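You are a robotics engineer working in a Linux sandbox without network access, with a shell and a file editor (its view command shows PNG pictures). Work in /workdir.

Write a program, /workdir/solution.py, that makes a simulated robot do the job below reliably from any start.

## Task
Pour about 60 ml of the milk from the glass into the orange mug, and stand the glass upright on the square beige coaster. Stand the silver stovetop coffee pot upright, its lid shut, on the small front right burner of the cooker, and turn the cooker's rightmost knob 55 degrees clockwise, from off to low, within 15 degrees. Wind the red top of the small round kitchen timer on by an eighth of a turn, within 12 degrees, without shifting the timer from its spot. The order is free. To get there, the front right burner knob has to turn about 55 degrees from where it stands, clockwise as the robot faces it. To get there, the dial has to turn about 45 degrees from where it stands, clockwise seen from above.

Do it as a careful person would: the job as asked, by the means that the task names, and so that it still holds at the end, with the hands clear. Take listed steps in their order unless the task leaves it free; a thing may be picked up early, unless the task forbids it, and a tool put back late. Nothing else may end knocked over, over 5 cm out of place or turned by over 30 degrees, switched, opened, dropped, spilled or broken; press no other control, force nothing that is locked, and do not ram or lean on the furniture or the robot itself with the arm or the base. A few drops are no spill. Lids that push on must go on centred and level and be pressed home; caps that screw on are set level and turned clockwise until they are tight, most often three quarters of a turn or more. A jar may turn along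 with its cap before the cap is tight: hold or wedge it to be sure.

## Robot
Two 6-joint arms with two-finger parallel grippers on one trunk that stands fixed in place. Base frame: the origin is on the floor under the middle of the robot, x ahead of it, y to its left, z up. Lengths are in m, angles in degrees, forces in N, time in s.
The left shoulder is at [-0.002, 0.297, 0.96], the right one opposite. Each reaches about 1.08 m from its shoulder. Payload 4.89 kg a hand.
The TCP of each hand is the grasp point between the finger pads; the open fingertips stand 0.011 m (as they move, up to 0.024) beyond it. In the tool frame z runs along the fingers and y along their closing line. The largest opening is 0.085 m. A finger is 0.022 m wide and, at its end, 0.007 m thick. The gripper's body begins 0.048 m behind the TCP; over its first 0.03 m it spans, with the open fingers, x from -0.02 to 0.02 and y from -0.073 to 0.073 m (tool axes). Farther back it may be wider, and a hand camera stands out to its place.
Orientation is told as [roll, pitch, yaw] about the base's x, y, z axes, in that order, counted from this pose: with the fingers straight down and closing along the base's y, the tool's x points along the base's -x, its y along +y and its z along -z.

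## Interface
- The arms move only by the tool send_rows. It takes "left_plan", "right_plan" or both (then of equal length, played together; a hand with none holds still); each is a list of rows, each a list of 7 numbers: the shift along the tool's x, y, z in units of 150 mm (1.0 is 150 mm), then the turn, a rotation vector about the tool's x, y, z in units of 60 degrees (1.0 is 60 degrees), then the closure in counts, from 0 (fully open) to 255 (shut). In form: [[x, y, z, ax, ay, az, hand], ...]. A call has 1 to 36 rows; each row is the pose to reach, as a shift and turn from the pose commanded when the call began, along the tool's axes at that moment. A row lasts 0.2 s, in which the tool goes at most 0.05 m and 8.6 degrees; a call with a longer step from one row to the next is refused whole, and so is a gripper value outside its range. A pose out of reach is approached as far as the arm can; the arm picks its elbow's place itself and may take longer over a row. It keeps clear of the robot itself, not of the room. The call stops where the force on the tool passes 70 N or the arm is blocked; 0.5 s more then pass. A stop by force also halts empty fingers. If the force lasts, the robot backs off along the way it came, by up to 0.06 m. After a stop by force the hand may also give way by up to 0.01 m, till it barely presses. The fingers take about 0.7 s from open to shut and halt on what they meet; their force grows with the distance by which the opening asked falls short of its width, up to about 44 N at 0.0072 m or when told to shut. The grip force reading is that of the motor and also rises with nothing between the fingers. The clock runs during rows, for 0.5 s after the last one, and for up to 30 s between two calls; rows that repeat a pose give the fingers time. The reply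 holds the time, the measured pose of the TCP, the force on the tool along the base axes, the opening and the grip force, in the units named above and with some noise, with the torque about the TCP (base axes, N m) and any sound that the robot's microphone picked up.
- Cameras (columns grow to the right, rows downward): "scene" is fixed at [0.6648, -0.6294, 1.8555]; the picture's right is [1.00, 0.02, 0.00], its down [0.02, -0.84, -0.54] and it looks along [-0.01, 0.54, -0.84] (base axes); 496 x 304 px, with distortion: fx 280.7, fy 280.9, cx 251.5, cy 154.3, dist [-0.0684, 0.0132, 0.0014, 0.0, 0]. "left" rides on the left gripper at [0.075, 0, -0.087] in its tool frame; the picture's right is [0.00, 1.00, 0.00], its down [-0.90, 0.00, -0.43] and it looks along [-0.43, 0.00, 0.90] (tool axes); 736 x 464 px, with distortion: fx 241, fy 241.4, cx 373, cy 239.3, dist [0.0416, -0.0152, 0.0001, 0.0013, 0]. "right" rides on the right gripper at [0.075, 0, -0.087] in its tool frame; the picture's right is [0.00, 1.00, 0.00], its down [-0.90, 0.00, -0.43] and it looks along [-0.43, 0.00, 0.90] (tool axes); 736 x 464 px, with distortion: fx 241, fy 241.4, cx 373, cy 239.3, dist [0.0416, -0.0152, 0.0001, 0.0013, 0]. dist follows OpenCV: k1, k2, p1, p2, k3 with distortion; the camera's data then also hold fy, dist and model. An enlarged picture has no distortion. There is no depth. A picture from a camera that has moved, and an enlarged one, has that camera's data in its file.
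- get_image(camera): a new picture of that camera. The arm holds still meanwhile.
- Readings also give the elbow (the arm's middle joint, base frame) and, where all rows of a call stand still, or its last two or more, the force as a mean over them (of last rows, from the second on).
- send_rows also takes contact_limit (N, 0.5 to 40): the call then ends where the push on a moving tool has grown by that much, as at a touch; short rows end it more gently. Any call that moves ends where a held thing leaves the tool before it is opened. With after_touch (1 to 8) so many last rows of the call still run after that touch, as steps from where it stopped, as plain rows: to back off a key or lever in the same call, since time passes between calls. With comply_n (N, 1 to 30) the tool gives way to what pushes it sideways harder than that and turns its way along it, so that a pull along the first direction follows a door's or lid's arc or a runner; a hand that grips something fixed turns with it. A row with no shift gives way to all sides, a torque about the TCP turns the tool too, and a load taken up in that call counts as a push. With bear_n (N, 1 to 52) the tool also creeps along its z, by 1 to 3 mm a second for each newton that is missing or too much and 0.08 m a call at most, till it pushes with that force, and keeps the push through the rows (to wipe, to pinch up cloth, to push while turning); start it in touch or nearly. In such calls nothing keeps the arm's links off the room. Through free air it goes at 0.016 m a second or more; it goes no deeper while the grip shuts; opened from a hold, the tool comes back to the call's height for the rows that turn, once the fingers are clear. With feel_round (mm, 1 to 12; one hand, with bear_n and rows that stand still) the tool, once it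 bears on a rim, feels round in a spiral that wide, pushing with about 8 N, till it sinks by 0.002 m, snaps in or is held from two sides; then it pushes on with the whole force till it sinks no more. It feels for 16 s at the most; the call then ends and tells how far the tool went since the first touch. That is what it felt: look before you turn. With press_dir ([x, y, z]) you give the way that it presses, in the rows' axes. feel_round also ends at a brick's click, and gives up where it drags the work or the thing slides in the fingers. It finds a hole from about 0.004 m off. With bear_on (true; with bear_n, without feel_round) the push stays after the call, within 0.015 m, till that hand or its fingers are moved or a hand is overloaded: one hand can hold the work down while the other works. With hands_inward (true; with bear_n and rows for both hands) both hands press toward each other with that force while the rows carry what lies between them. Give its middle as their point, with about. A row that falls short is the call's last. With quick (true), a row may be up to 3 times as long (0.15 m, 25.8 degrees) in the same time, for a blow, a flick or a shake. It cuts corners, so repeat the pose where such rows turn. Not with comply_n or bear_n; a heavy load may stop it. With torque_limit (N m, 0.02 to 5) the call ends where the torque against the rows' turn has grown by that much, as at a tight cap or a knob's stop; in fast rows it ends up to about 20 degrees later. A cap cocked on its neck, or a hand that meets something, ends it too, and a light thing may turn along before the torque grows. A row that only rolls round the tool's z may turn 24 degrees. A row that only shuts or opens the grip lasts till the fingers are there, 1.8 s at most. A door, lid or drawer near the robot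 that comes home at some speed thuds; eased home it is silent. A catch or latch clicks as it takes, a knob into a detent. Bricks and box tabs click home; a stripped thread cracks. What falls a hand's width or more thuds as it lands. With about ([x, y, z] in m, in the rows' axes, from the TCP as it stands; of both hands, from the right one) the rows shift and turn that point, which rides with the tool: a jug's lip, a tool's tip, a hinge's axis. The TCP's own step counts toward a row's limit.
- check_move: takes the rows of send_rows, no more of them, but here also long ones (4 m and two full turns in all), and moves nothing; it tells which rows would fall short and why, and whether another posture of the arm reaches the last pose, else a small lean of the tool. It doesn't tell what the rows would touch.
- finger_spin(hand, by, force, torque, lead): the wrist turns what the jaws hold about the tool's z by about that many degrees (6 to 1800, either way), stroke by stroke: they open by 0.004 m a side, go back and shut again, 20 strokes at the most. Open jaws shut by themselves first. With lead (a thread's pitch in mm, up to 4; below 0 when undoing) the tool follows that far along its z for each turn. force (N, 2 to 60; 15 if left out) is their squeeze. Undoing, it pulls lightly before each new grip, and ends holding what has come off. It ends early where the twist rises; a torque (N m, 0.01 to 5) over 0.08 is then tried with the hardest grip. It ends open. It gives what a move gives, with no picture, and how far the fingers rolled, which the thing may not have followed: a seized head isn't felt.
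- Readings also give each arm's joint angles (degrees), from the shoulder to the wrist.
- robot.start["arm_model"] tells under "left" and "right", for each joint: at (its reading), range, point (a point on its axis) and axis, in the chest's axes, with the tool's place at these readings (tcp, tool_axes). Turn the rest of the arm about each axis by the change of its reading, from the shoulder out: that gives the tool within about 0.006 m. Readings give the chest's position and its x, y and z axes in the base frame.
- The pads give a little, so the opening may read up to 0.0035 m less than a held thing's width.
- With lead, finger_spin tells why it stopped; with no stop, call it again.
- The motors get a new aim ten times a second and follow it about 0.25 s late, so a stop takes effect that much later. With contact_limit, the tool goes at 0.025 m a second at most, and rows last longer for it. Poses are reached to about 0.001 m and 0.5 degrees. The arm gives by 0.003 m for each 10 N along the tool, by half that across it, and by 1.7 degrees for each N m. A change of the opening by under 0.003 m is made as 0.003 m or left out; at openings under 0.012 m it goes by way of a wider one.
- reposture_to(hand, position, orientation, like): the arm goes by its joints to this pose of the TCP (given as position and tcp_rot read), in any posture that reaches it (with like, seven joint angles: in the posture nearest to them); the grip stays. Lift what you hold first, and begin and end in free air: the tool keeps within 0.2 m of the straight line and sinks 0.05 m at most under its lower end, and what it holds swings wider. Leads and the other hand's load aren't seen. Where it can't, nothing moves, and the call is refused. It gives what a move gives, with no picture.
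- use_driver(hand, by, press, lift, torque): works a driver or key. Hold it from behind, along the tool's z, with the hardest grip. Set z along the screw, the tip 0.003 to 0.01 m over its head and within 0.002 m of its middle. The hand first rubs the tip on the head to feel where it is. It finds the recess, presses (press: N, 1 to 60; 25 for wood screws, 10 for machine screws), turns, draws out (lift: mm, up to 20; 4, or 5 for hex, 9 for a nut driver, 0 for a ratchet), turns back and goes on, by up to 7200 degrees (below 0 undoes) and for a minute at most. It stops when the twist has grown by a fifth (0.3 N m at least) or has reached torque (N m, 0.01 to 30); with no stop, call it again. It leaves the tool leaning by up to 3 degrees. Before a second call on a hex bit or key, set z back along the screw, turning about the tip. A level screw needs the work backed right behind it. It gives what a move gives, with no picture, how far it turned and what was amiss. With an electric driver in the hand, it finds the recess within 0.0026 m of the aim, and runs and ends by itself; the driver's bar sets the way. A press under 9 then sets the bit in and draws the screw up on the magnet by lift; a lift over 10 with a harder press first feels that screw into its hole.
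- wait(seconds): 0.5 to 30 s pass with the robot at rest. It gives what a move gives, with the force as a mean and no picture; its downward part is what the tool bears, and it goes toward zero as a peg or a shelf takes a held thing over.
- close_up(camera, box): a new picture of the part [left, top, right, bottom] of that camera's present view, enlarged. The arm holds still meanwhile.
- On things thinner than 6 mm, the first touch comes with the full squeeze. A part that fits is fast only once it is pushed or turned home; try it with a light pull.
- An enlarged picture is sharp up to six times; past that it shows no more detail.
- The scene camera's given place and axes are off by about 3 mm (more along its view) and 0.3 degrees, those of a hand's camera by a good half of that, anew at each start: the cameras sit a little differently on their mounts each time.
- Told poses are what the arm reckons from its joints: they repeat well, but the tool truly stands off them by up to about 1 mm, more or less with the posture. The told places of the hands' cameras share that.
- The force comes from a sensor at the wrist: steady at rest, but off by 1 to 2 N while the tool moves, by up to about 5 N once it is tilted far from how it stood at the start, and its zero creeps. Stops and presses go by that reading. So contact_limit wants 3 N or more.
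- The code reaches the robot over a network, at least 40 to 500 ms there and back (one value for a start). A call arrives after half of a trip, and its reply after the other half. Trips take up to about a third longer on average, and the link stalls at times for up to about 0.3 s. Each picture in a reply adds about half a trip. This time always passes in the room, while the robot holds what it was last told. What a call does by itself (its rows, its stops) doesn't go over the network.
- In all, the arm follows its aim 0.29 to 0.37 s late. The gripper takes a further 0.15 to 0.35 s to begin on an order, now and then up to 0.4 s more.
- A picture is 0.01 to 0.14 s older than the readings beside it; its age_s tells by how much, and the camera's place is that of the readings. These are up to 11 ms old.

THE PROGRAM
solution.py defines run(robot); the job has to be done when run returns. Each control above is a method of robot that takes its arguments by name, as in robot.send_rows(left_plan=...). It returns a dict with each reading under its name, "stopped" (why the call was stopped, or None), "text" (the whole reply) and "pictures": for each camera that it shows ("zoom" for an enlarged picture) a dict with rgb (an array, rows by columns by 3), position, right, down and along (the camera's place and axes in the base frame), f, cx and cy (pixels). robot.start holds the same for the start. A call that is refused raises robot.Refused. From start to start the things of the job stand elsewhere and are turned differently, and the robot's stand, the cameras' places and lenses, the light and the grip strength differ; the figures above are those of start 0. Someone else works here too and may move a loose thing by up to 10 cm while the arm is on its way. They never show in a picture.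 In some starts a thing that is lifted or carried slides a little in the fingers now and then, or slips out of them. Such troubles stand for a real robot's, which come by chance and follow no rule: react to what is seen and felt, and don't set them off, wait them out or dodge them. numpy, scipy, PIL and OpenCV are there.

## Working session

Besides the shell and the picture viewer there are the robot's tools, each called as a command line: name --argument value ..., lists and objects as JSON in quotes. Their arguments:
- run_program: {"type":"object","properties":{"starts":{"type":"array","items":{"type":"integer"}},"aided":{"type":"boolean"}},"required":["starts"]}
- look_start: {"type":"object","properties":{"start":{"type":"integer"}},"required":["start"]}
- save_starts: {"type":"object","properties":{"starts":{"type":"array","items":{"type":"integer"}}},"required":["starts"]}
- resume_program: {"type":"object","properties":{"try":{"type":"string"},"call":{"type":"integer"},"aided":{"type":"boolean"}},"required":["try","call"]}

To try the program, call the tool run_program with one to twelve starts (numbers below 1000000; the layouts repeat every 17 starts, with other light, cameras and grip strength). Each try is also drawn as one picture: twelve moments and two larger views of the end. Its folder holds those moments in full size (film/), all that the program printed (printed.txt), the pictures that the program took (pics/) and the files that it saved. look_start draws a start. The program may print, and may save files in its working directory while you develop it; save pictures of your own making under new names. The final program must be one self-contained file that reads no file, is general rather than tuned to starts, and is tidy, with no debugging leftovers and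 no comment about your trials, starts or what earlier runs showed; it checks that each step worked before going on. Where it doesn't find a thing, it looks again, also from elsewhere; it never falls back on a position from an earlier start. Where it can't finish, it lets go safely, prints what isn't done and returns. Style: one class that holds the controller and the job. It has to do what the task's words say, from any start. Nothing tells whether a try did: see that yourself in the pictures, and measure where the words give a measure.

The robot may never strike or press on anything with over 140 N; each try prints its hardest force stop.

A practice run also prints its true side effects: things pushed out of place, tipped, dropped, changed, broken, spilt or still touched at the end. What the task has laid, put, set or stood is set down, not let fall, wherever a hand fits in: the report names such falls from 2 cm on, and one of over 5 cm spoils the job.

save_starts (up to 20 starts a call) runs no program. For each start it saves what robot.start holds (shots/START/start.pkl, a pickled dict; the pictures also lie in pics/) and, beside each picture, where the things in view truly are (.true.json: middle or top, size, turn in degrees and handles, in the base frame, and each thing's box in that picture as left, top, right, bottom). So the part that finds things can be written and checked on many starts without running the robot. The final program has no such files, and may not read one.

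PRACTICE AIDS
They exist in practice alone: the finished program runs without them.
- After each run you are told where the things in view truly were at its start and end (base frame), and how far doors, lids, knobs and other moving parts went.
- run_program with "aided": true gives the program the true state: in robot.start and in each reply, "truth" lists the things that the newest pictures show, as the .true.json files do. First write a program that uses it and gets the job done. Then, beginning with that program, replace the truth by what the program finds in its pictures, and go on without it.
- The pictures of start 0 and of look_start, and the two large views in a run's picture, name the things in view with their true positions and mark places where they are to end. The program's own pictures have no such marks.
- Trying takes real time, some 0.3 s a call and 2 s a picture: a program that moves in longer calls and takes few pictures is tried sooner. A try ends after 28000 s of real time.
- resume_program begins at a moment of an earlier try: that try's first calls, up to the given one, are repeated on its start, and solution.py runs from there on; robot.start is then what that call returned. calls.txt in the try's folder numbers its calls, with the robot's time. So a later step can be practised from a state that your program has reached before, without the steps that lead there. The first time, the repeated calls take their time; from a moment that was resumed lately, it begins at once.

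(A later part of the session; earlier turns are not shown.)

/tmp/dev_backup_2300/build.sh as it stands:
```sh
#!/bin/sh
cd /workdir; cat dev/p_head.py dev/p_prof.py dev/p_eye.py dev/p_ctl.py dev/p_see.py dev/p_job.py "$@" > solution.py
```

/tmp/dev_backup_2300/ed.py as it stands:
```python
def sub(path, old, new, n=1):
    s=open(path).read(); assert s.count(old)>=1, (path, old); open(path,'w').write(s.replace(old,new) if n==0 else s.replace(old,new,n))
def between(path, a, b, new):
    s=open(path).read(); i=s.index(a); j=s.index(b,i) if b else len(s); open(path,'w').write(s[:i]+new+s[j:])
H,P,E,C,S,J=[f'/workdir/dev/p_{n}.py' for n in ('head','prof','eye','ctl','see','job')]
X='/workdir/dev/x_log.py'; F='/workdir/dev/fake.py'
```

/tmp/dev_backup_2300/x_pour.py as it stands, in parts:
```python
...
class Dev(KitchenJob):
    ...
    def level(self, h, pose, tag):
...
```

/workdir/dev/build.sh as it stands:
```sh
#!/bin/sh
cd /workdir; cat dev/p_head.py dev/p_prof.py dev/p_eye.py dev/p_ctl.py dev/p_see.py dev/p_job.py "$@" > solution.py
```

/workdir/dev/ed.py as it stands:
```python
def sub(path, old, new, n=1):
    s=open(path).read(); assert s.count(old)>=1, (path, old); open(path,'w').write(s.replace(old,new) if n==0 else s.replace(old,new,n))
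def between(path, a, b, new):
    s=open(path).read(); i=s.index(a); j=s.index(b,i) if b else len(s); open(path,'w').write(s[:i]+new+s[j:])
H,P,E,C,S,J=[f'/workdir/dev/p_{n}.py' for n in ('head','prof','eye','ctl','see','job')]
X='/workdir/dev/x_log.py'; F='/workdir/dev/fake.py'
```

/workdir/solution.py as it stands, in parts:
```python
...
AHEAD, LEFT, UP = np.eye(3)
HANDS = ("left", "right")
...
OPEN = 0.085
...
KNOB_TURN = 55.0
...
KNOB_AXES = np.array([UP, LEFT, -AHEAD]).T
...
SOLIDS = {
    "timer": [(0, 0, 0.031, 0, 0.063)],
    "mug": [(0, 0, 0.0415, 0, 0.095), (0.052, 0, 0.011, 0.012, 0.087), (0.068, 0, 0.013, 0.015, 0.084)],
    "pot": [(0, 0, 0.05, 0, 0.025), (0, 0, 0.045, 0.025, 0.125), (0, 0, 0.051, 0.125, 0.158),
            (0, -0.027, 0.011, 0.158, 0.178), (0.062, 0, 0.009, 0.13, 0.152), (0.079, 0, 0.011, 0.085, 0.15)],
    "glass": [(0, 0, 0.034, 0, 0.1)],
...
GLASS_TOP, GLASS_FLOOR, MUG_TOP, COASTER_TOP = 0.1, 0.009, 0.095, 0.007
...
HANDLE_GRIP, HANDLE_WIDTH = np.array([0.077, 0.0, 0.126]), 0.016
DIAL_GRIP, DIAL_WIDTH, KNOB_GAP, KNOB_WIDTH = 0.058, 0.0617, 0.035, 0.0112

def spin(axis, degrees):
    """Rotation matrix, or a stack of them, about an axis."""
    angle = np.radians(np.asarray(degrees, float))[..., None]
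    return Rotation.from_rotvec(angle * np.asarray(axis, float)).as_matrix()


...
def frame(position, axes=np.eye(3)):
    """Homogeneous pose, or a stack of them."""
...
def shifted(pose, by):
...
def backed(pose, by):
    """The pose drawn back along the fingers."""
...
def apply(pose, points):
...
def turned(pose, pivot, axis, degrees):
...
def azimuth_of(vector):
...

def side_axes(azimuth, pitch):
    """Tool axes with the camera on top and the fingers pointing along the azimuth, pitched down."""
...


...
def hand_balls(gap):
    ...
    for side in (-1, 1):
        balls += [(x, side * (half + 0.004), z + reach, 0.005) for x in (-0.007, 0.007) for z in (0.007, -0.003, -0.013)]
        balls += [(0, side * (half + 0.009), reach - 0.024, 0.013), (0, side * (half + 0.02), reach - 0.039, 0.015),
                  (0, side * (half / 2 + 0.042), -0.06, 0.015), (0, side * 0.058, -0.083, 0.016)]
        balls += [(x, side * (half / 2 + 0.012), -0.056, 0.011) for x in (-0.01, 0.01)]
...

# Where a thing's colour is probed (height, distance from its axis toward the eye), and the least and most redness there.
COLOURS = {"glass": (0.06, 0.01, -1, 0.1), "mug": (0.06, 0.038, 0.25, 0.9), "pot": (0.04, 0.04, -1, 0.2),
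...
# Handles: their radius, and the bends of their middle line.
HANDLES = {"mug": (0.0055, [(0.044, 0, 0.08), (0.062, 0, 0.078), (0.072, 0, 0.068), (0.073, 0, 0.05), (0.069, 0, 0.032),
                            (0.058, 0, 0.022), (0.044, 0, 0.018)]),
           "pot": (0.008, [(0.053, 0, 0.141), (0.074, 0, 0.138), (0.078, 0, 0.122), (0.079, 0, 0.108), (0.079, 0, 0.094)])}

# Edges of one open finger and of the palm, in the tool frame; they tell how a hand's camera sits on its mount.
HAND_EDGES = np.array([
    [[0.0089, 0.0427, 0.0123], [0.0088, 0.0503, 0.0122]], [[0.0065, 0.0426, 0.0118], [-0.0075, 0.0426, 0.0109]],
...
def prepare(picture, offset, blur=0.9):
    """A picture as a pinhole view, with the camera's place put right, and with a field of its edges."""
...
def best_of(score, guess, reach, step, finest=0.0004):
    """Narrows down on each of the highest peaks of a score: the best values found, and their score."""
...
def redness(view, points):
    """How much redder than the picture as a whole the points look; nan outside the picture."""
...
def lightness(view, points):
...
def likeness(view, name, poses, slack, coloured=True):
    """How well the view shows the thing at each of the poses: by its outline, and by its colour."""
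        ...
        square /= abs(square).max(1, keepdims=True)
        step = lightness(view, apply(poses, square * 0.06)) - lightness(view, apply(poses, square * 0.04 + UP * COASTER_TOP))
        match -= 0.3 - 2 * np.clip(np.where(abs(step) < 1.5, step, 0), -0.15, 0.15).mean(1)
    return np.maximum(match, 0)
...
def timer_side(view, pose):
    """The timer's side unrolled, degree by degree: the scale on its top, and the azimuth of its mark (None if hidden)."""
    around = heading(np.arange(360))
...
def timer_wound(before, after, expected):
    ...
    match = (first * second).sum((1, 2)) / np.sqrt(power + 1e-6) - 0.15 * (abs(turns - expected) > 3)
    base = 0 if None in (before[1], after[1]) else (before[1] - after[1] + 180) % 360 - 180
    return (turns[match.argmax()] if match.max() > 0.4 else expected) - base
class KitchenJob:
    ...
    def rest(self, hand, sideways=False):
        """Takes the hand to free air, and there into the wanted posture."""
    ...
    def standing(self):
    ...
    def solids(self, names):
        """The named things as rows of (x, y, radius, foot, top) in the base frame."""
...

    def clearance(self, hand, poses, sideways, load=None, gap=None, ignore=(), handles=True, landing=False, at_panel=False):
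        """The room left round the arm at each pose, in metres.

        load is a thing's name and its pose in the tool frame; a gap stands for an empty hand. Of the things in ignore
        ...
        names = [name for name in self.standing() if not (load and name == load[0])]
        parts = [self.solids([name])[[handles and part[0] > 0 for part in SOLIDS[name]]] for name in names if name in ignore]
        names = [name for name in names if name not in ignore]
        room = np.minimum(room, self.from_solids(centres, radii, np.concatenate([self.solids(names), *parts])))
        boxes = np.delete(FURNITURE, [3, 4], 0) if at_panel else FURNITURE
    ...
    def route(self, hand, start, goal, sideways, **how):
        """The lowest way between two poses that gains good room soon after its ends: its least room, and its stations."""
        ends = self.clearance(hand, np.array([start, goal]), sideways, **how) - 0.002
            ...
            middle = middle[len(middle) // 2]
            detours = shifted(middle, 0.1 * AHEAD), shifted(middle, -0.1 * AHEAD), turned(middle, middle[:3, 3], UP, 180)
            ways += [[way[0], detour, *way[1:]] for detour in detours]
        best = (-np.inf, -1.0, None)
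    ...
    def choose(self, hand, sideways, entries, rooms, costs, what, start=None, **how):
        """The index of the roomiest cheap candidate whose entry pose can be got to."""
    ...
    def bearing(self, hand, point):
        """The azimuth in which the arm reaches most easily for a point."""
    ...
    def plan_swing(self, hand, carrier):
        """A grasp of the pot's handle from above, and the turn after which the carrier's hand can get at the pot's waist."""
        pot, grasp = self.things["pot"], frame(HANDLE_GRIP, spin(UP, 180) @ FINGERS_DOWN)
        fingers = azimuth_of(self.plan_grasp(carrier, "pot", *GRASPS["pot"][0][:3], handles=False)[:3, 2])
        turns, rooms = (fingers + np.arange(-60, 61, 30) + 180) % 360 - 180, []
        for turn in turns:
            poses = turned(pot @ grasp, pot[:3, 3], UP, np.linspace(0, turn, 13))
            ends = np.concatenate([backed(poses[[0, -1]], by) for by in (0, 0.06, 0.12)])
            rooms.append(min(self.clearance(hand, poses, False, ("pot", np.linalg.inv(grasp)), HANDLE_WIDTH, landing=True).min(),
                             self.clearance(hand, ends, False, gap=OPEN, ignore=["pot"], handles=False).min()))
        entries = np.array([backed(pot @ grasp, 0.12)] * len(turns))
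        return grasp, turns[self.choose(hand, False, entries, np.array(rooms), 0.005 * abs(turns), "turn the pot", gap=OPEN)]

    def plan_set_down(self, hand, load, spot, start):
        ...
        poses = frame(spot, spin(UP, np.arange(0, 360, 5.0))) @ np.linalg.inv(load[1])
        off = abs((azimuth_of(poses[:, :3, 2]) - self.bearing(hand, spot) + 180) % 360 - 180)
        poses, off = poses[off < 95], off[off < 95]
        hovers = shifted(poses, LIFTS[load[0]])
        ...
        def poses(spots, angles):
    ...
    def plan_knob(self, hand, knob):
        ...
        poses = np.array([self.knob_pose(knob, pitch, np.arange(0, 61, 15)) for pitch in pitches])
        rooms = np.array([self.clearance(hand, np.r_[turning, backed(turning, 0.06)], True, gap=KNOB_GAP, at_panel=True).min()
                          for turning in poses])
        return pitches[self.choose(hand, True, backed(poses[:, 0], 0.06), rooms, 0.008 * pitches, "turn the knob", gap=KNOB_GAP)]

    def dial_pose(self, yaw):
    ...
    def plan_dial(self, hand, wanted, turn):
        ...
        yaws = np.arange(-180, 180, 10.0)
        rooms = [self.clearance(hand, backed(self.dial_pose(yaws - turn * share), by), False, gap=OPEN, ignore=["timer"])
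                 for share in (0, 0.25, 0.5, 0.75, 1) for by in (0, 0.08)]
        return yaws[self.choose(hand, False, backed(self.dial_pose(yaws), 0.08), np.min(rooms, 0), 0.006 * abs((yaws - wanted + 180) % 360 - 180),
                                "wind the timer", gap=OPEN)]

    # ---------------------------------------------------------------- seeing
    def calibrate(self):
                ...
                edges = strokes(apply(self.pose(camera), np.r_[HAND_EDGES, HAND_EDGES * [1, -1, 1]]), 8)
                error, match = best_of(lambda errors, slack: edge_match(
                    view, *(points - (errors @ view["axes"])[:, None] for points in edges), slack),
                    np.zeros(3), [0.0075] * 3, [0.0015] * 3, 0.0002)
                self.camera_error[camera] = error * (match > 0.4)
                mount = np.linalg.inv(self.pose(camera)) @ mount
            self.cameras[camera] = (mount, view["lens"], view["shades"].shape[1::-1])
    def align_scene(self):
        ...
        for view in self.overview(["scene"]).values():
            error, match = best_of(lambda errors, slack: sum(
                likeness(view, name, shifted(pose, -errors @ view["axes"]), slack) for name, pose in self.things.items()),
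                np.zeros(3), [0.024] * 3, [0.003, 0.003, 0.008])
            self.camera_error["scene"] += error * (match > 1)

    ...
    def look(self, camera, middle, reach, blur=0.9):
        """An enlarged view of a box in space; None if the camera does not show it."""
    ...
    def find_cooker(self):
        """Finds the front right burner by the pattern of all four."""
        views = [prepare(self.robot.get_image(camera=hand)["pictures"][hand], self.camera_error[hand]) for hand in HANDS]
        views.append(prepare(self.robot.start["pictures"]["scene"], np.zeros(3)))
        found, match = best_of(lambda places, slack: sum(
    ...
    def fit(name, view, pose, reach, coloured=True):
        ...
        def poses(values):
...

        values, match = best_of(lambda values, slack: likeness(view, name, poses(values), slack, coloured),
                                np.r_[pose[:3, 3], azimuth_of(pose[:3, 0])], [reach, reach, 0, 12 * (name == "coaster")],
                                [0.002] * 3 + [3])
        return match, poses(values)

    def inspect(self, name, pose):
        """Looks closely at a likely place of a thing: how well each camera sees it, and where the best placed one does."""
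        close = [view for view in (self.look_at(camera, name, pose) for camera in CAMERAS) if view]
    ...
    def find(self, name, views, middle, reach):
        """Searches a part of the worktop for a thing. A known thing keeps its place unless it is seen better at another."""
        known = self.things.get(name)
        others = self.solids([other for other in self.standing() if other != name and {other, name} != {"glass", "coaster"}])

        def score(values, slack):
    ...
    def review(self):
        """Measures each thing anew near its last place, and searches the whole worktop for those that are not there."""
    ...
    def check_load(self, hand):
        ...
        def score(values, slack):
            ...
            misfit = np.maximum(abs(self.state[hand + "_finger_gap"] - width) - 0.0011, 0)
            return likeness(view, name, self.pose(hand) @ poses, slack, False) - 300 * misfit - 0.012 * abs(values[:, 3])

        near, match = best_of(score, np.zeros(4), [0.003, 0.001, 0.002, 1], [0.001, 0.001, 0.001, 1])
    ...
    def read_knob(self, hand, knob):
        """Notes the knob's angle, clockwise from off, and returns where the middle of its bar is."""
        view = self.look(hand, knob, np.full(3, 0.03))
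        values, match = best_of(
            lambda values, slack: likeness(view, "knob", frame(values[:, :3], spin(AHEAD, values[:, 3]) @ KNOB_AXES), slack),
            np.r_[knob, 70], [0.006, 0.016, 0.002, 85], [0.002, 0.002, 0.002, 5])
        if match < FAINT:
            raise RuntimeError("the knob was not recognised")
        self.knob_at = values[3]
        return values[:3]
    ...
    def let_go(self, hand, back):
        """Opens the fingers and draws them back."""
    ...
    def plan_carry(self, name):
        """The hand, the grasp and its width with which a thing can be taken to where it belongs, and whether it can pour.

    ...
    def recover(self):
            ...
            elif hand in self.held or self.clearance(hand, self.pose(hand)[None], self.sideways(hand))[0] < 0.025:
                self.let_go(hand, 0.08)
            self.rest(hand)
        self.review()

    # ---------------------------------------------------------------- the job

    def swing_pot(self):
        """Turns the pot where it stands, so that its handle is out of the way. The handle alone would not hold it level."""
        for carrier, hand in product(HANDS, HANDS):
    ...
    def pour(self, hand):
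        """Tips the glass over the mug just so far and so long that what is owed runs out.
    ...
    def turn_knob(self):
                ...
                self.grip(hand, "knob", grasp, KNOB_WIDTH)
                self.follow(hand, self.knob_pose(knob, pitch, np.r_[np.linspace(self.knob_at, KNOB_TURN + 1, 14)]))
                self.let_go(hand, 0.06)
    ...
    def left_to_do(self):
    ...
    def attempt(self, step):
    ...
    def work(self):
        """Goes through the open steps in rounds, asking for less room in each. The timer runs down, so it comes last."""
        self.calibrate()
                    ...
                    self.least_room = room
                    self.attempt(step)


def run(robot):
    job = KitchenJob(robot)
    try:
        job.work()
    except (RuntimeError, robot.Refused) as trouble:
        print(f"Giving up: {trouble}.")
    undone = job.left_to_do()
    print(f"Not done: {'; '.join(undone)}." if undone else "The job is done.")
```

```bash
cd /workdir; cat > /tmp/tidy.py <<'EOF'
exec(open('/workdir/dev/ed.py').read())
sub(C,'''    def clearance(self, hand, poses, sideways, load=None, gap=None, ignore=(), handles=True, landing=False, at_panel=False):
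''','''    def clearance(self, hand, poses, sideways, load=None, gap=None, ignore=(), handles=True, landing=False,
                  at_panel=False):
''')
sub(C,'''        parts = [self.solids([name])[[handles and part[0] > 0 for part in SOLIDS[name]]] for name in names if name in ignore]
''','''        parts = [self.solids([name])[[handles and part[0] > 0 for part in SOLIDS[name]]]
                 for name in names if name in ignore]
''')
sub(C,'''The lowest way between two poses that gains good room soon after its ends: its least room, and its stations.''','''The lowest way between two poses that gains good room soon after its ends: its least room and stations.''')
sub(C,'''            detours = shifted(middle, 0.1 * AHEAD), shifted(middle, -0.1 * AHEAD), turned(middle, middle[:3, 3], UP, 180)
''','''            detours = [shifted(middle, by * AHEAD) for by in (0.1, -0.1)] + [turned(middle, middle[:3, 3], UP, 180)]
''')
sub(C,'''A grasp of the pot's handle from above, and the turn after which the carrier's hand can get at the pot's waist.''','''A grasp of the pot's handle from above, and the turn that lets the carrier's hand get at the pot's waist.''')
sub(C,'''            rooms.append(min(self.clearance(hand, poses, False, ("pot", np.linalg.inv(grasp)), HANDLE_WIDTH, landing=True).min(),
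''','''            rooms.append(min(self.clearance(hand, poses, False, load, HANDLE_WIDTH, landing=True).min(),
''')
sub(C,'''        turns, rooms = (fingers + np.arange(-60, 61, 30) + 180) % 360 - 180, []
''','''        turns, rooms = wrapped(fingers + np.arange(-60, 61, 30)), []
        load = ("pot", np.linalg.inv(grasp))
''')
sub(C,'''        return grasp, turns[self.choose(hand, False, entries, np.array(rooms), 0.005 * abs(turns), "turn the pot", gap=OPEN)]
''','''        best = self.choose(hand, False, entries, np.array(rooms), 0.005 * abs(turns), "turn the pot", gap=OPEN)
        return grasp, turns[best]
''')
sub(C,'''        off = abs((azimuth_of(poses[:, :3, 2]) - self.bearing(hand, spot) + 180) % 360 - 180)
''','''        off = abs(wrapped(azimuth_of(poses[:, :3, 2]) - self.bearing(hand, spot)))
''')
sub(C,'''        rooms = np.array([self.clearance(hand, np.r_[turning, backed(turning, 0.06)], True, gap=KNOB_GAP, at_panel=True).min()
                          for turning in poses])
        return pitches[self.choose(hand, True, backed(poses[:, 0], 0.06), rooms, 0.008 * pitches, "turn the knob", gap=KNOB_GAP)]
''','''        rooms = np.min([self.clearance(hand, np.r_[turning, backed(turning, 0.06)], True, gap=KNOB_GAP, at_panel=True)
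                        for turning in poses], 1)
        entries = backed(poses[:, 0], 0.06)
        return pitches[self.choose(hand, True, entries, rooms, 0.008 * pitches, "turn the knob", gap=KNOB_GAP)]
''')
sub(C,'''        rooms = [self.clearance(hand, backed(self.dial_pose(yaws - turn * share), by), False, gap=OPEN, ignore=["timer"])
                 for share in (0, 0.25, 0.5, 0.75, 1) for by in (0, 0.08)]
        return yaws[self.choose(hand, False, backed(self.dial_pose(yaws), 0.08), np.min(rooms, 0), 0.006 * abs((yaws - wanted + 180) % 360 - 180),
                                "wind the timer", gap=OPEN)]
''','''        stages = [backed(self.dial_pose(yaws - part), by) for part in np.linspace(0, turn, 5) for by in (0, 0.08)]
        rooms = np.min([self.clearance(hand, poses, False, gap=OPEN, ignore=["timer"]) for poses in stages], 0)
        entries, costs = backed(self.dial_pose(yaws), 0.08), 0.006 * abs(wrapped(yaws - wanted))
        return yaws[self.choose(hand, False, entries, rooms, costs, "wind the timer", gap=OPEN)]
''')
sub(H,'''def side_axes(azimuth, pitch):''','''def wrapped(degrees):
    return (degrees + 180) % 360 - 180


def side_axes(azimuth, pitch):''')
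sub(E,'''(before[1] - after[1] + 180) % 360 - 180''','''wrapped(before[1] - after[1])''')
sub(E,'''        step = lightness(view, apply(poses, square * 0.06)) - lightness(view, apply(poses, square * 0.04 + UP * COASTER_TOP))
''','''        beside, inside = apply(poses, square * 0.06), apply(poses, square * 0.04 + UP * COASTER_TOP)
        step = lightness(view, beside) - lightness(view, inside)
''')
sub(E,'''The timer's side unrolled, degree by degree: the scale on its top, and the azimuth of its mark (None if hidden).''','''The timer's side unrolled by degrees: the scale on its top, and the azimuth of its mark (None if hidden).''')
sub(H,'''        balls += [(x, side * (half + 0.004), z + reach, 0.005) for x in (-0.007, 0.007) for z in (0.007, -0.003, -0.013)]
''','''        balls += [(x, side * (half + 0.004), z + reach, 0.005)
                  for x in (-0.007, 0.007) for z in (0.007, -0.003, -0.013)]
''')
sub(J,'''The hand, the grasp and its width with which a thing can be taken to where it belongs, and whether it can pour.''','''The hand, grasp and width with which a thing can be taken to where it belongs, and whether it can pour.''')
sub(J,'''Turns the pot where it stands, so that its handle is out of the way. The handle alone would not hold it level.''','''Turns the pot where it stands, to get its handle out of the way. The handle alone would not hold it level.''')
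sub(J,'''Goes through the open steps in rounds, asking for less room in each. The timer runs down, so it comes last.''','''Goes through the open steps in rounds, asking for less room in each. The timer runs down, so it is last.''')
sub(J,'''np.r_[np.linspace(self.knob_at, KNOB_TURN + 1, 14)]''','''np.linspace(self.knob_at, KNOB_TURN + 1, 14)''')
sub(P,'''# Where a thing's colour is probed (height, distance from its axis toward the eye), and the least and most redness there.''','''# Where a thing's colour is probed (height, distance from its axis toward the eye), and its least and most redness.''')
between(P,'HANDLES = {','\n# Edges of one open finger','''HANDLES = {
    "mug": (0.0055, [(0.044, 0, 0.08), (0.062, 0, 0.078), (0.072, 0, 0.068), (0.073, 0, 0.05), (0.069, 0, 0.032),
                     (0.058, 0, 0.022), (0.044, 0, 0.018)]),
    "pot": (0.008, [(0.053, 0, 0.141), (0.074, 0, 0.138), (0.078, 0, 0.122), (0.079, 0, 0.108), (0.079, 0, 0.094)])}
''')
sub(S,'''            error, match = best_of(lambda errors, slack: sum(
                likeness(view, name, shifted(pose, -errors @ view["axes"]), slack) for name, pose in self.things.items()),
                np.zeros(3), [0.024] * 3, [0.003, 0.003, 0.008])
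''','''            error, match = best_of(
                lambda errors, slack: sum(likeness(view, name, shifted(pose, -errors @ view["axes"]), slack)
                                          for name, pose in self.things.items()),
                np.zeros(3), [0.024] * 3, [0.003, 0.003, 0.008])
''')
sub(S,'''        views = [prepare(self.robot.get_image(camera=hand)["pictures"][hand], self.camera_error[hand]) for hand in HANDS]
''','''        pictures = {hand: self.robot.get_image(camera=hand)["pictures"][hand] for hand in HANDS}
        views = [prepare(picture, self.camera_error[hand]) for hand, picture in pictures.items()]
''')
sub(S,'''        values, match = best_of(lambda values, slack: likeness(view, name, poses(values), slack, coloured),
                                np.r_[pose[:3, 3], azimuth_of(pose[:3, 0])], [reach, reach, 0, 12 * (name == "coaster")],
                                [0.002] * 3 + [3])
''','''        values, match = best_of(lambda values, slack: likeness(view, name, poses(values), slack, coloured),
                                np.r_[pose[:3, 3], azimuth_of(pose[:3, 0])],
                                [reach, reach, 0, 12 * (name == "coaster")], [0.002] * 3 + [3])
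''')
sub(S,'''Looks closely at a likely place of a thing: how well each camera sees it, and where the best placed one does.''','''Looks closely at a thing's likely place: how well each camera sees it, and where the best placed one does.''')
sub(S,'''Searches a part of the worktop for a thing. A known thing keeps its place unless it is seen better at another.''','''Searches a part of the worktop for a thing. A known thing keeps its place unless it is seen better elsewhere.'''.replace('Searches a part of the worktop','Searches part of the worktop'))
sub(S,'''        others = self.solids([other for other in self.standing() if other != name and {other, name} != {"glass", "coaster"}])
''','''        others = self.solids(other for other in self.standing()
                             if other != name and {other, name} != {"glass", "coaster"})
''')
sub(S,'''            return likeness(view, name, self.pose(hand) @ poses, slack, False) - 300 * misfit - 0.012 * abs(values[:, 3])
''','''            doubt = 300 * misfit + 0.012 * abs(values[:, 3])
            return likeness(view, name, self.pose(hand) @ poses, slack, False) - doubt
''')
sub(S,'''        view = self.look(hand, knob, np.full(3, 0.03))
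        values, match = best_of(
            lambda values, slack: likeness(view, "knob", frame(values[:, :3], spin(AHEAD, values[:, 3]) @ KNOB_AXES), slack),
            np.r_[knob, 70], [0.006, 0.016, 0.002, 85], [0.002, 0.002, 0.002, 5])
''','''        view = self.look(hand, knob, np.full(3, 0.03))

        def score(values, slack):
            return likeness(view, "knob", frame(values[:, :3], spin(AHEAD, values[:, 3]) @ KNOB_AXES), slack)

        values, match = best_of(score, np.r_[knob, 70], [0.006, 0.016, 0.002, 85], [0.002, 0.002, 0.002, 5])
''')
# the models belong with the other constants, before the functions
head=open(H).read().rstrip('\n')+'\n'; prof=open(P).read().strip('\n')+'\n'
i=head.index('\n\ndef spin(')
open(H,'w').write(head[:i]+'\n'+prof+head[i:])
open(P,'w').write('')
EOF
python3 /tmp/tidy.py && dev/build.sh && awk 'length>120 {print FNR": "length": "$0}' solution.py; sed -n 50,100p solution.py; grep -n -B3 -A1 "^def prepare\|^class " solution.py; grep -n "p_prof" dev/*.py dev/*.sh /tmp/*.py | head
```

```text
864: 121:         """Searches part of the worktop for a thing. A known thing keeps its place unless it is seen better elsewhere."""
    "timer": [(0, 0, 0.031, 0, 0.063)],
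    "mug": [(0, 0, 0.0415, 0, 0.095), (0.052, 0, 0.011, 0.012, 0.087), (0.068, 0, 0.013, 0.015, 0.084)],
    "pot": [(0, 0, 0.05, 0, 0.025), (0, 0, 0.045, 0.025, 0.125), (0, 0, 0.051, 0.125, 0.158),
            (0, -0.027, 0.011, 0.158, 0.178), (0.062, 0, 0.009, 0.13, 0.152), (0.079, 0, 0.011, 0.085, 0.15)],
    "glass": [(0, 0, 0.034, 0, 0.1)],
    "coaster": [(0, 0, 0.06, 0, 0.007)],
    "shaker": [(0, 0, 0.022, 0, 0.07)]}
GLASS_TOP, GLASS_FLOOR, MUG_TOP, COASTER_TOP = 0.1, 0.009, 0.095, 0.007

# Side grasps, best first: height of the TCP, its distance from the axis, pitch of the fingers, and the width gripped.
GRASPS = {"pot": [(0.084, -0.002, 8, 0.081)],
          "glass": [(0.042, 0.0, 17, 0.0635), (0.048, 0.003, 25, 0.064), (0.068, 0.003, 33, 0.0655)]}
LIFTS = {"pot": 0.04 * UP, "glass": 0.03 * UP}
HANDLE_GRIP, HANDLE_WIDTH = np.array([0.077, 0.0, 0.126]), 0.016
DIAL_GRIP, DIAL_WIDTH, KNOB_GAP, KNOB_WIDTH = 0.058, 0.0617, 0.035, 0.0112

# Round things: whole rims (height, radius), rims seen from the front only, and walls (foot, radius, top, radius).
PROFILES = {
    "glass": ([(0.1, 0.0327)], [(0.0003, 0.0278), (0.0088, 0.0269)],
              [(0.004, 0.0289, 0.098, 0.0336), (0.012, 0.0269, 0.04, 0.0283)]),
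    "mug": ([(0.0945, 0.0375), (0.094, 0.041)], [(0.0005, 0.038)], [(0, 0.0383, 0.095, 0.04)]),
    "pot": ([(0.155, 0.049)], [(0.001, 0.048), (0.082, 0.039)],
            [(0, 0.0485, 0.06, 0.039), (0.066, 0.0402, 0.082, 0.0402), (0.088, 0.0378, 0.15, 0.049)]),
    "timer": ([(0.056, 0.029)], [(0.002, 0.031), (0.0345, 0.031), (0.0495, 0.0305)], [(0, 0.0305, 0.052, 0.0302)]),
    "shaker": ([(0.067, 0.012)], [(0, 0.019), (0.055, 0.014)], [(0, 0.02, 0.034, 0.021), (0.034, 0.021, 0.055, 0.013)])}

# Flat things: circles (x, y, z, radius) and rectangles (x, z, half length, half width).
DRAWINGS = {
    "coaster": ([], [(0, 0.005, 0.047, 0.047)]),
    "cooker": ([(0, -0.001, -0.006, 0.079), (0.229, -0.001, -0.006, 0.096), (0.001, 0.371, -0.006, 0.101),
                (0.229, 0.372, -0.006, 0.079)], []),
    "knob": ([(0, 0, -0.016, 0.02)], [(0, 0, 0.019, 0.0056), (0.011, 0, 0.006, 0.0011)])}

# Where a thing's colour is probed (height, distance from its axis toward the eye), and its least and most redness.
COLOURS = {"glass": (0.06, 0.01, -1, 0.1), "mug": (0.06, 0.038, 0.25, 0.9), "pot": (0.04, 0.04, -1, 0.2),
           "timer": (0.06, 0.01, 0.7, 3), "coaster": (0.007, 0.035, -0.05, 0.3), "shaker": (0.02, 0, -1, 0.1)}

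# Handles: their radius, and the bends of their middle line.
HANDLES = {
    "mug": (0.0055, [(0.044, 0, 0.08), (0.062, 0, 0.078), (0.072, 0, 0.068), (0.073, 0, 0.05), (0.069, 0, 0.032),
                     (0.058, 0, 0.022), (0.044, 0, 0.018)]),
    "pot": (0.008, [(0.053, 0, 0.141), (0.074, 0, 0.138), (0.078, 0, 0.122), (0.079, 0, 0.108), (0.079, 0, 0.094)])}

# Edges of one open finger and of the palm, in the tool frame; they tell how a hand's camera sits on its mount.
HAND_EDGES = np.array([
    [[0.0089, 0.0427, 0.0123], [0.0088, 0.0503, 0.0122]], [[0.0065, 0.0426, 0.0118], [-0.0075, 0.0426, 0.0109]],
    [[-0.0099, 0.0426, 0.0073], [-0.0101, 0.0426, -0.0247]], [[0.0068, 0.0561, 0.0018], [0.0069, 0.0561, -0.0202]],
    [[0.0195, 0.0062, -0.0532], [0.0195, 0.0127, -0.0532]], [[0.0176, 0.0005, -0.0538], [0.0194, 0.0054, -0.0535]]])


def spin(axis, degrees):
225-    return np.concatenate(balls)
226-
227-
228:def prepare(picture, offset, blur=0.9):
229-    """A picture as a pinhole view, with the camera's place put right, and with a field of its edges."""
--
422-    return (turns[match.argmax()] if match.max() > 0.4 else expected) - base
423-
424-
425:class KitchenJob:
426-    """Controller for the two arms, and the job that they do."""
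dev/t_common.py:14:exec(open('/workdir/dev/p_prof.py').read())
dev/build.sh:2:cd /workdir; cat dev/p_head.py dev/p_prof.py dev/p_eye.py dev/p_ctl.py dev/p_see.py dev/p_job.py "$@" > solution.py
/tmp/t9.py:2:exec(open('dev/p_prof.py').read()+open('dev/p_eye.py').read()+open('dev/x_pour.py').read())
```

```bash
cd /workdir; cat > /tmp/tidy2.py <<'EOF'
exec(open('/workdir/dev/ed.py').read())
sub(S,'''Searches part of the worktop for a thing. A known thing keeps its place unless it is seen better elsewhere.''','''Searches part of the worktop for a thing. A known one keeps its place unless it is seen better elsewhere.''')
sub(J,'''                    self.attempt(step)

''','''                    self.attempt(step)

    def report(self):
        """Prints what was measured, and what is not done."""
        if self.milk_at_first is not None and self.milk:
            print(f"The milk in the glass has gone down by {self.milk_at_first - np.median(self.milk):.0f} ml.")
        print(f"The knob stands at {self.knob_at:.0f} degrees, and the timer is wound by {self.wound:.0f} degrees.")
        undone = self.left_to_do()
        print(f"Not done: {'; '.join(undone)}." if undone else "The job is done.")

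''')
between(J,'    undone = job.left_to_do()',None,'    job.report()\n')
EOF
python3 /tmp/tidy2.py && dev/build.sh && awk 'length>120 {print FNR": "length": "$0}' solution.py; tail -40 solution.py; time python3 dev/fake.py 2>&1 | tail -25
```

```text
    def attempt(self, step):
        """Does a step, takes the hands away and looks at the result; after a trouble, gets ready for another go."""
        try:
            step()
            for hand in HANDS:
                self.gap[hand] = OPEN
                self.rest(hand)
            self.watch()
        except (RuntimeError, self.robot.Refused) as trouble:
            print(f"Trouble: {trouble}.")
            self.recover()

    def work(self):
        """Goes through the open steps in rounds, asking for less room in each. The timer runs down, so it is last."""
        self.calibrate()
        self.survey(*SOLIDS)
        self.align_scene()
        carrying = [self.place_pot, self.serve_milk]
        for steps in carrying, [self.turn_knob, *carrying], [self.wind_timer]:
            for room, step in product(ROOM_BY_ROUND, steps):
                if step in self.left_to_do().values():
                    self.least_room = room
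                    self.attempt(step)

    def report(self):
        """Prints what was measured, and what is not done."""
        if self.milk_at_first is not None and self.milk:
            print(f"The milk in the glass has gone down by {self.milk_at_first - np.median(self.milk):.0f} ml.")
        print(f"The knob stands at {self.knob_at:.0f} degrees, and the timer is wound by {self.wound:.0f} degrees.")
        undone = self.left_to_do()
        print(f"Not done: {'; '.join(undone)}." if undone else "The job is done.")


def run(robot):
    job = KitchenJob(robot)
    try:
        job.work()
    except (RuntimeError, robot.Refused) as trouble:
        print(f"Giving up: {trouble}.")
    job.report()
0 [] sim 159 cpu 2 way:22 take_pot:l27 set_down_pot:l42 pot:l81.0/ take_glass:r14 set_down_glass:r21 pour:r29 gamma:-80 lift 21 glass:r63.5/ turn_knob:l29 wind_timer:r34 [] []
1 [] sim 151 cpu 1 way:19 take_pot:l16 set_down_pot:l42 pot:l81.0/ take_glass:r14 set_down_glass:r25 pour:r35 gamma:60 lift 15 glass:r63.5/ turn_knob:l34 wind_timer:r46 [] []
2 [] sim 156 cpu 2 way:21 take_pot:l42 set_down_pot:l37 pot:l81.0/ take_glass:r14 set_down_glass:r25 pour:r35 gamma:-70 lift 15 glass:r63.5/ turn_knob:l29 wind_timer:r46 [] []
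3 [] sim 157 cpu 2 take_pot:l31 turn_pot:l49 swing:54 pot:l16.0/l81.0/ way:19 set_down_pot:l42 take_glass:r14 set_down_glass:r19 pour:r35 gamma:50 lift 15 glass:r63.5/ turn_knob:l29 wind_timer:r46 [] []
4 [] sim 143 cpu 2 take_pot:l41 set_down_pot:l42 pot:l81.0/ way:20 take_glass:r14 set_down_glass:r21 pour:r20 gamma:-50 lift 15 glass:r63.5/ turn_knob:l29 wind_timer:r41 [] []
5 [] sim 157 cpu 2 way:17 take_pot:l17 set_down_pot:l41 pot:l81.0/ take_glass:r14 set_down_glass:r21 pour:r35 gamma:-60 lift 15 glass:r63.5/ turn_knob:l22 wind_timer:r46 [] []
6 [] sim 151 cpu 1 way:24 take_pot:l38 set_down_pot:l42 pot:l81.0/ take_glass:r14 set_down_glass:r21 pour:r34 gamma:70 lift 14 glass:r63.5/ turn_knob:l29 wind_timer:r46 [] []
7 [] sim 150 cpu 1 way:25 take_pot:l40 set_down_pot:l42 pot:l81.0/ take_glass:r14 set_down_glass:r21 pour:r36 gamma:60 lift 14 glass:r63.5/ turn_knob:l29 wind_timer:r30 [] []
8 [] sim 154 cpu 1 way:25 take_pot:r19 set_down_pot:r42 pot:r81.0/ take_glass:r14 set_down_glass:r21 pour:r36 gamma:60 lift 14 glass:r63.5/ turn_knob:l29 wind_timer:r46 [] []
9 [] sim 159 cpu 2 take_pot:l39 turn_pot:l39 swing:-112 pot:l16.0/l81.0/ way:24 set_down_pot:l42 take_glass:r22 set_down_glass:r50 pour:r23 gamma:80 lift 27 glass:r65.5/ turn_knob:l29 wind_timer:r46 [] []
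10 [] sim 149 cpu 1 way:27 take_pot:l16 set_down_pot:l41 pot:l81.0/ take_glass:r14 set_down_glass:r21 pour:r36 gamma:50 lift 14 glass:r63.5/ turn_knob:l43 wind_timer:r46 [] []
11 [] sim 152 cpu 1 way:23 take_pot:l37 set_down_pot:l42 pot:l81.0/ take_glass:r14 set_down_glass:r21 pour:r35 gamma:70 lift 15 glass:r63.5/ turn_knob:l29 wind_timer:l46 [] []
12 [] sim 151 cpu 1 way:22 take_pot:l19 set_down_pot:l42 pot:l81.0/ take_glass:r14 set_down_glass:r21 pour:r35 gamma:60 lift 15 glass:r63.5/ turn_knob:l29 wind_timer:r46 [] []
13 [] sim 157 cpu 2 way:20 take_pot:l38 set_down_pot:l42 pot:l81.0/ take_glass:r12 set_down_glass:r21 pour:r35 gamma:-80 lift 15 glass:r63.5/ turn_knob:l26 wind_timer:r46 [] []
14 [] sim 150 cpu 1 way:28 take_pot:l40 set_down_pot:l38 pot:l81.0/ take_glass:r14 set_down_glass:r25 pour:r35 gamma:60 lift 15 glass:r63.5/ turn_knob:l29 wind_timer:r46 [] []
15 [] sim 159 cpu 2 way:13 take_pot:l13 set_down_pot:l42 pot:l81.0/ take_glass:r14 set_down_glass:r21 pour:r36 gamma:-60 lift 14 glass:r63.5/ turn_knob:l29 wind_timer:r46 [] []
16 [] sim 173 cpu 2 way:23 take_pot:l39 turn_pot:l30 swing:-124 pot:l16.0/l81.0/ set_down_pot:l42 take_glass:r14 set_down_glass:r21 pour:r35 gamma:60 lift 15 glass:r63.5/ turn_knob:l29 wind_timer:r33 [] []
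real	0m27.496s
user	0m27.072s
sys	0m0.285s
```

```bash
cd /workdir; cat > /tmp/t3.py <<'EOF'
exec(open('/workdir/dev/ed.py').read())
sub(J,'''                self.let_go(hand, 0.08)
            self.rest(hand)
        self.review()
''','''                self.let_go(hand, 0.08)
        for hand in HANDS:
            self.rest(hand)
        self.review()
''')
EOF
python3 /tmp/t3.py && dev/build.sh && python3 -c "import ast;ast.parse(open('solution.py').read())" && grep -n "open(\|truth\|import " solution.py; wc -l solution.py; md5sum solution.py
```

```text
2:from contextlib import suppress
3:from itertools import product
5:import cv2
6:import numpy as np
7:from scipy.ndimage import gaussian_filter1d, maximum_filter
8:from scipy.spatial.transform import Rotation
1307 solution.py
f332323feec7298f2e9c61a3fccf39dc  solution.py
```

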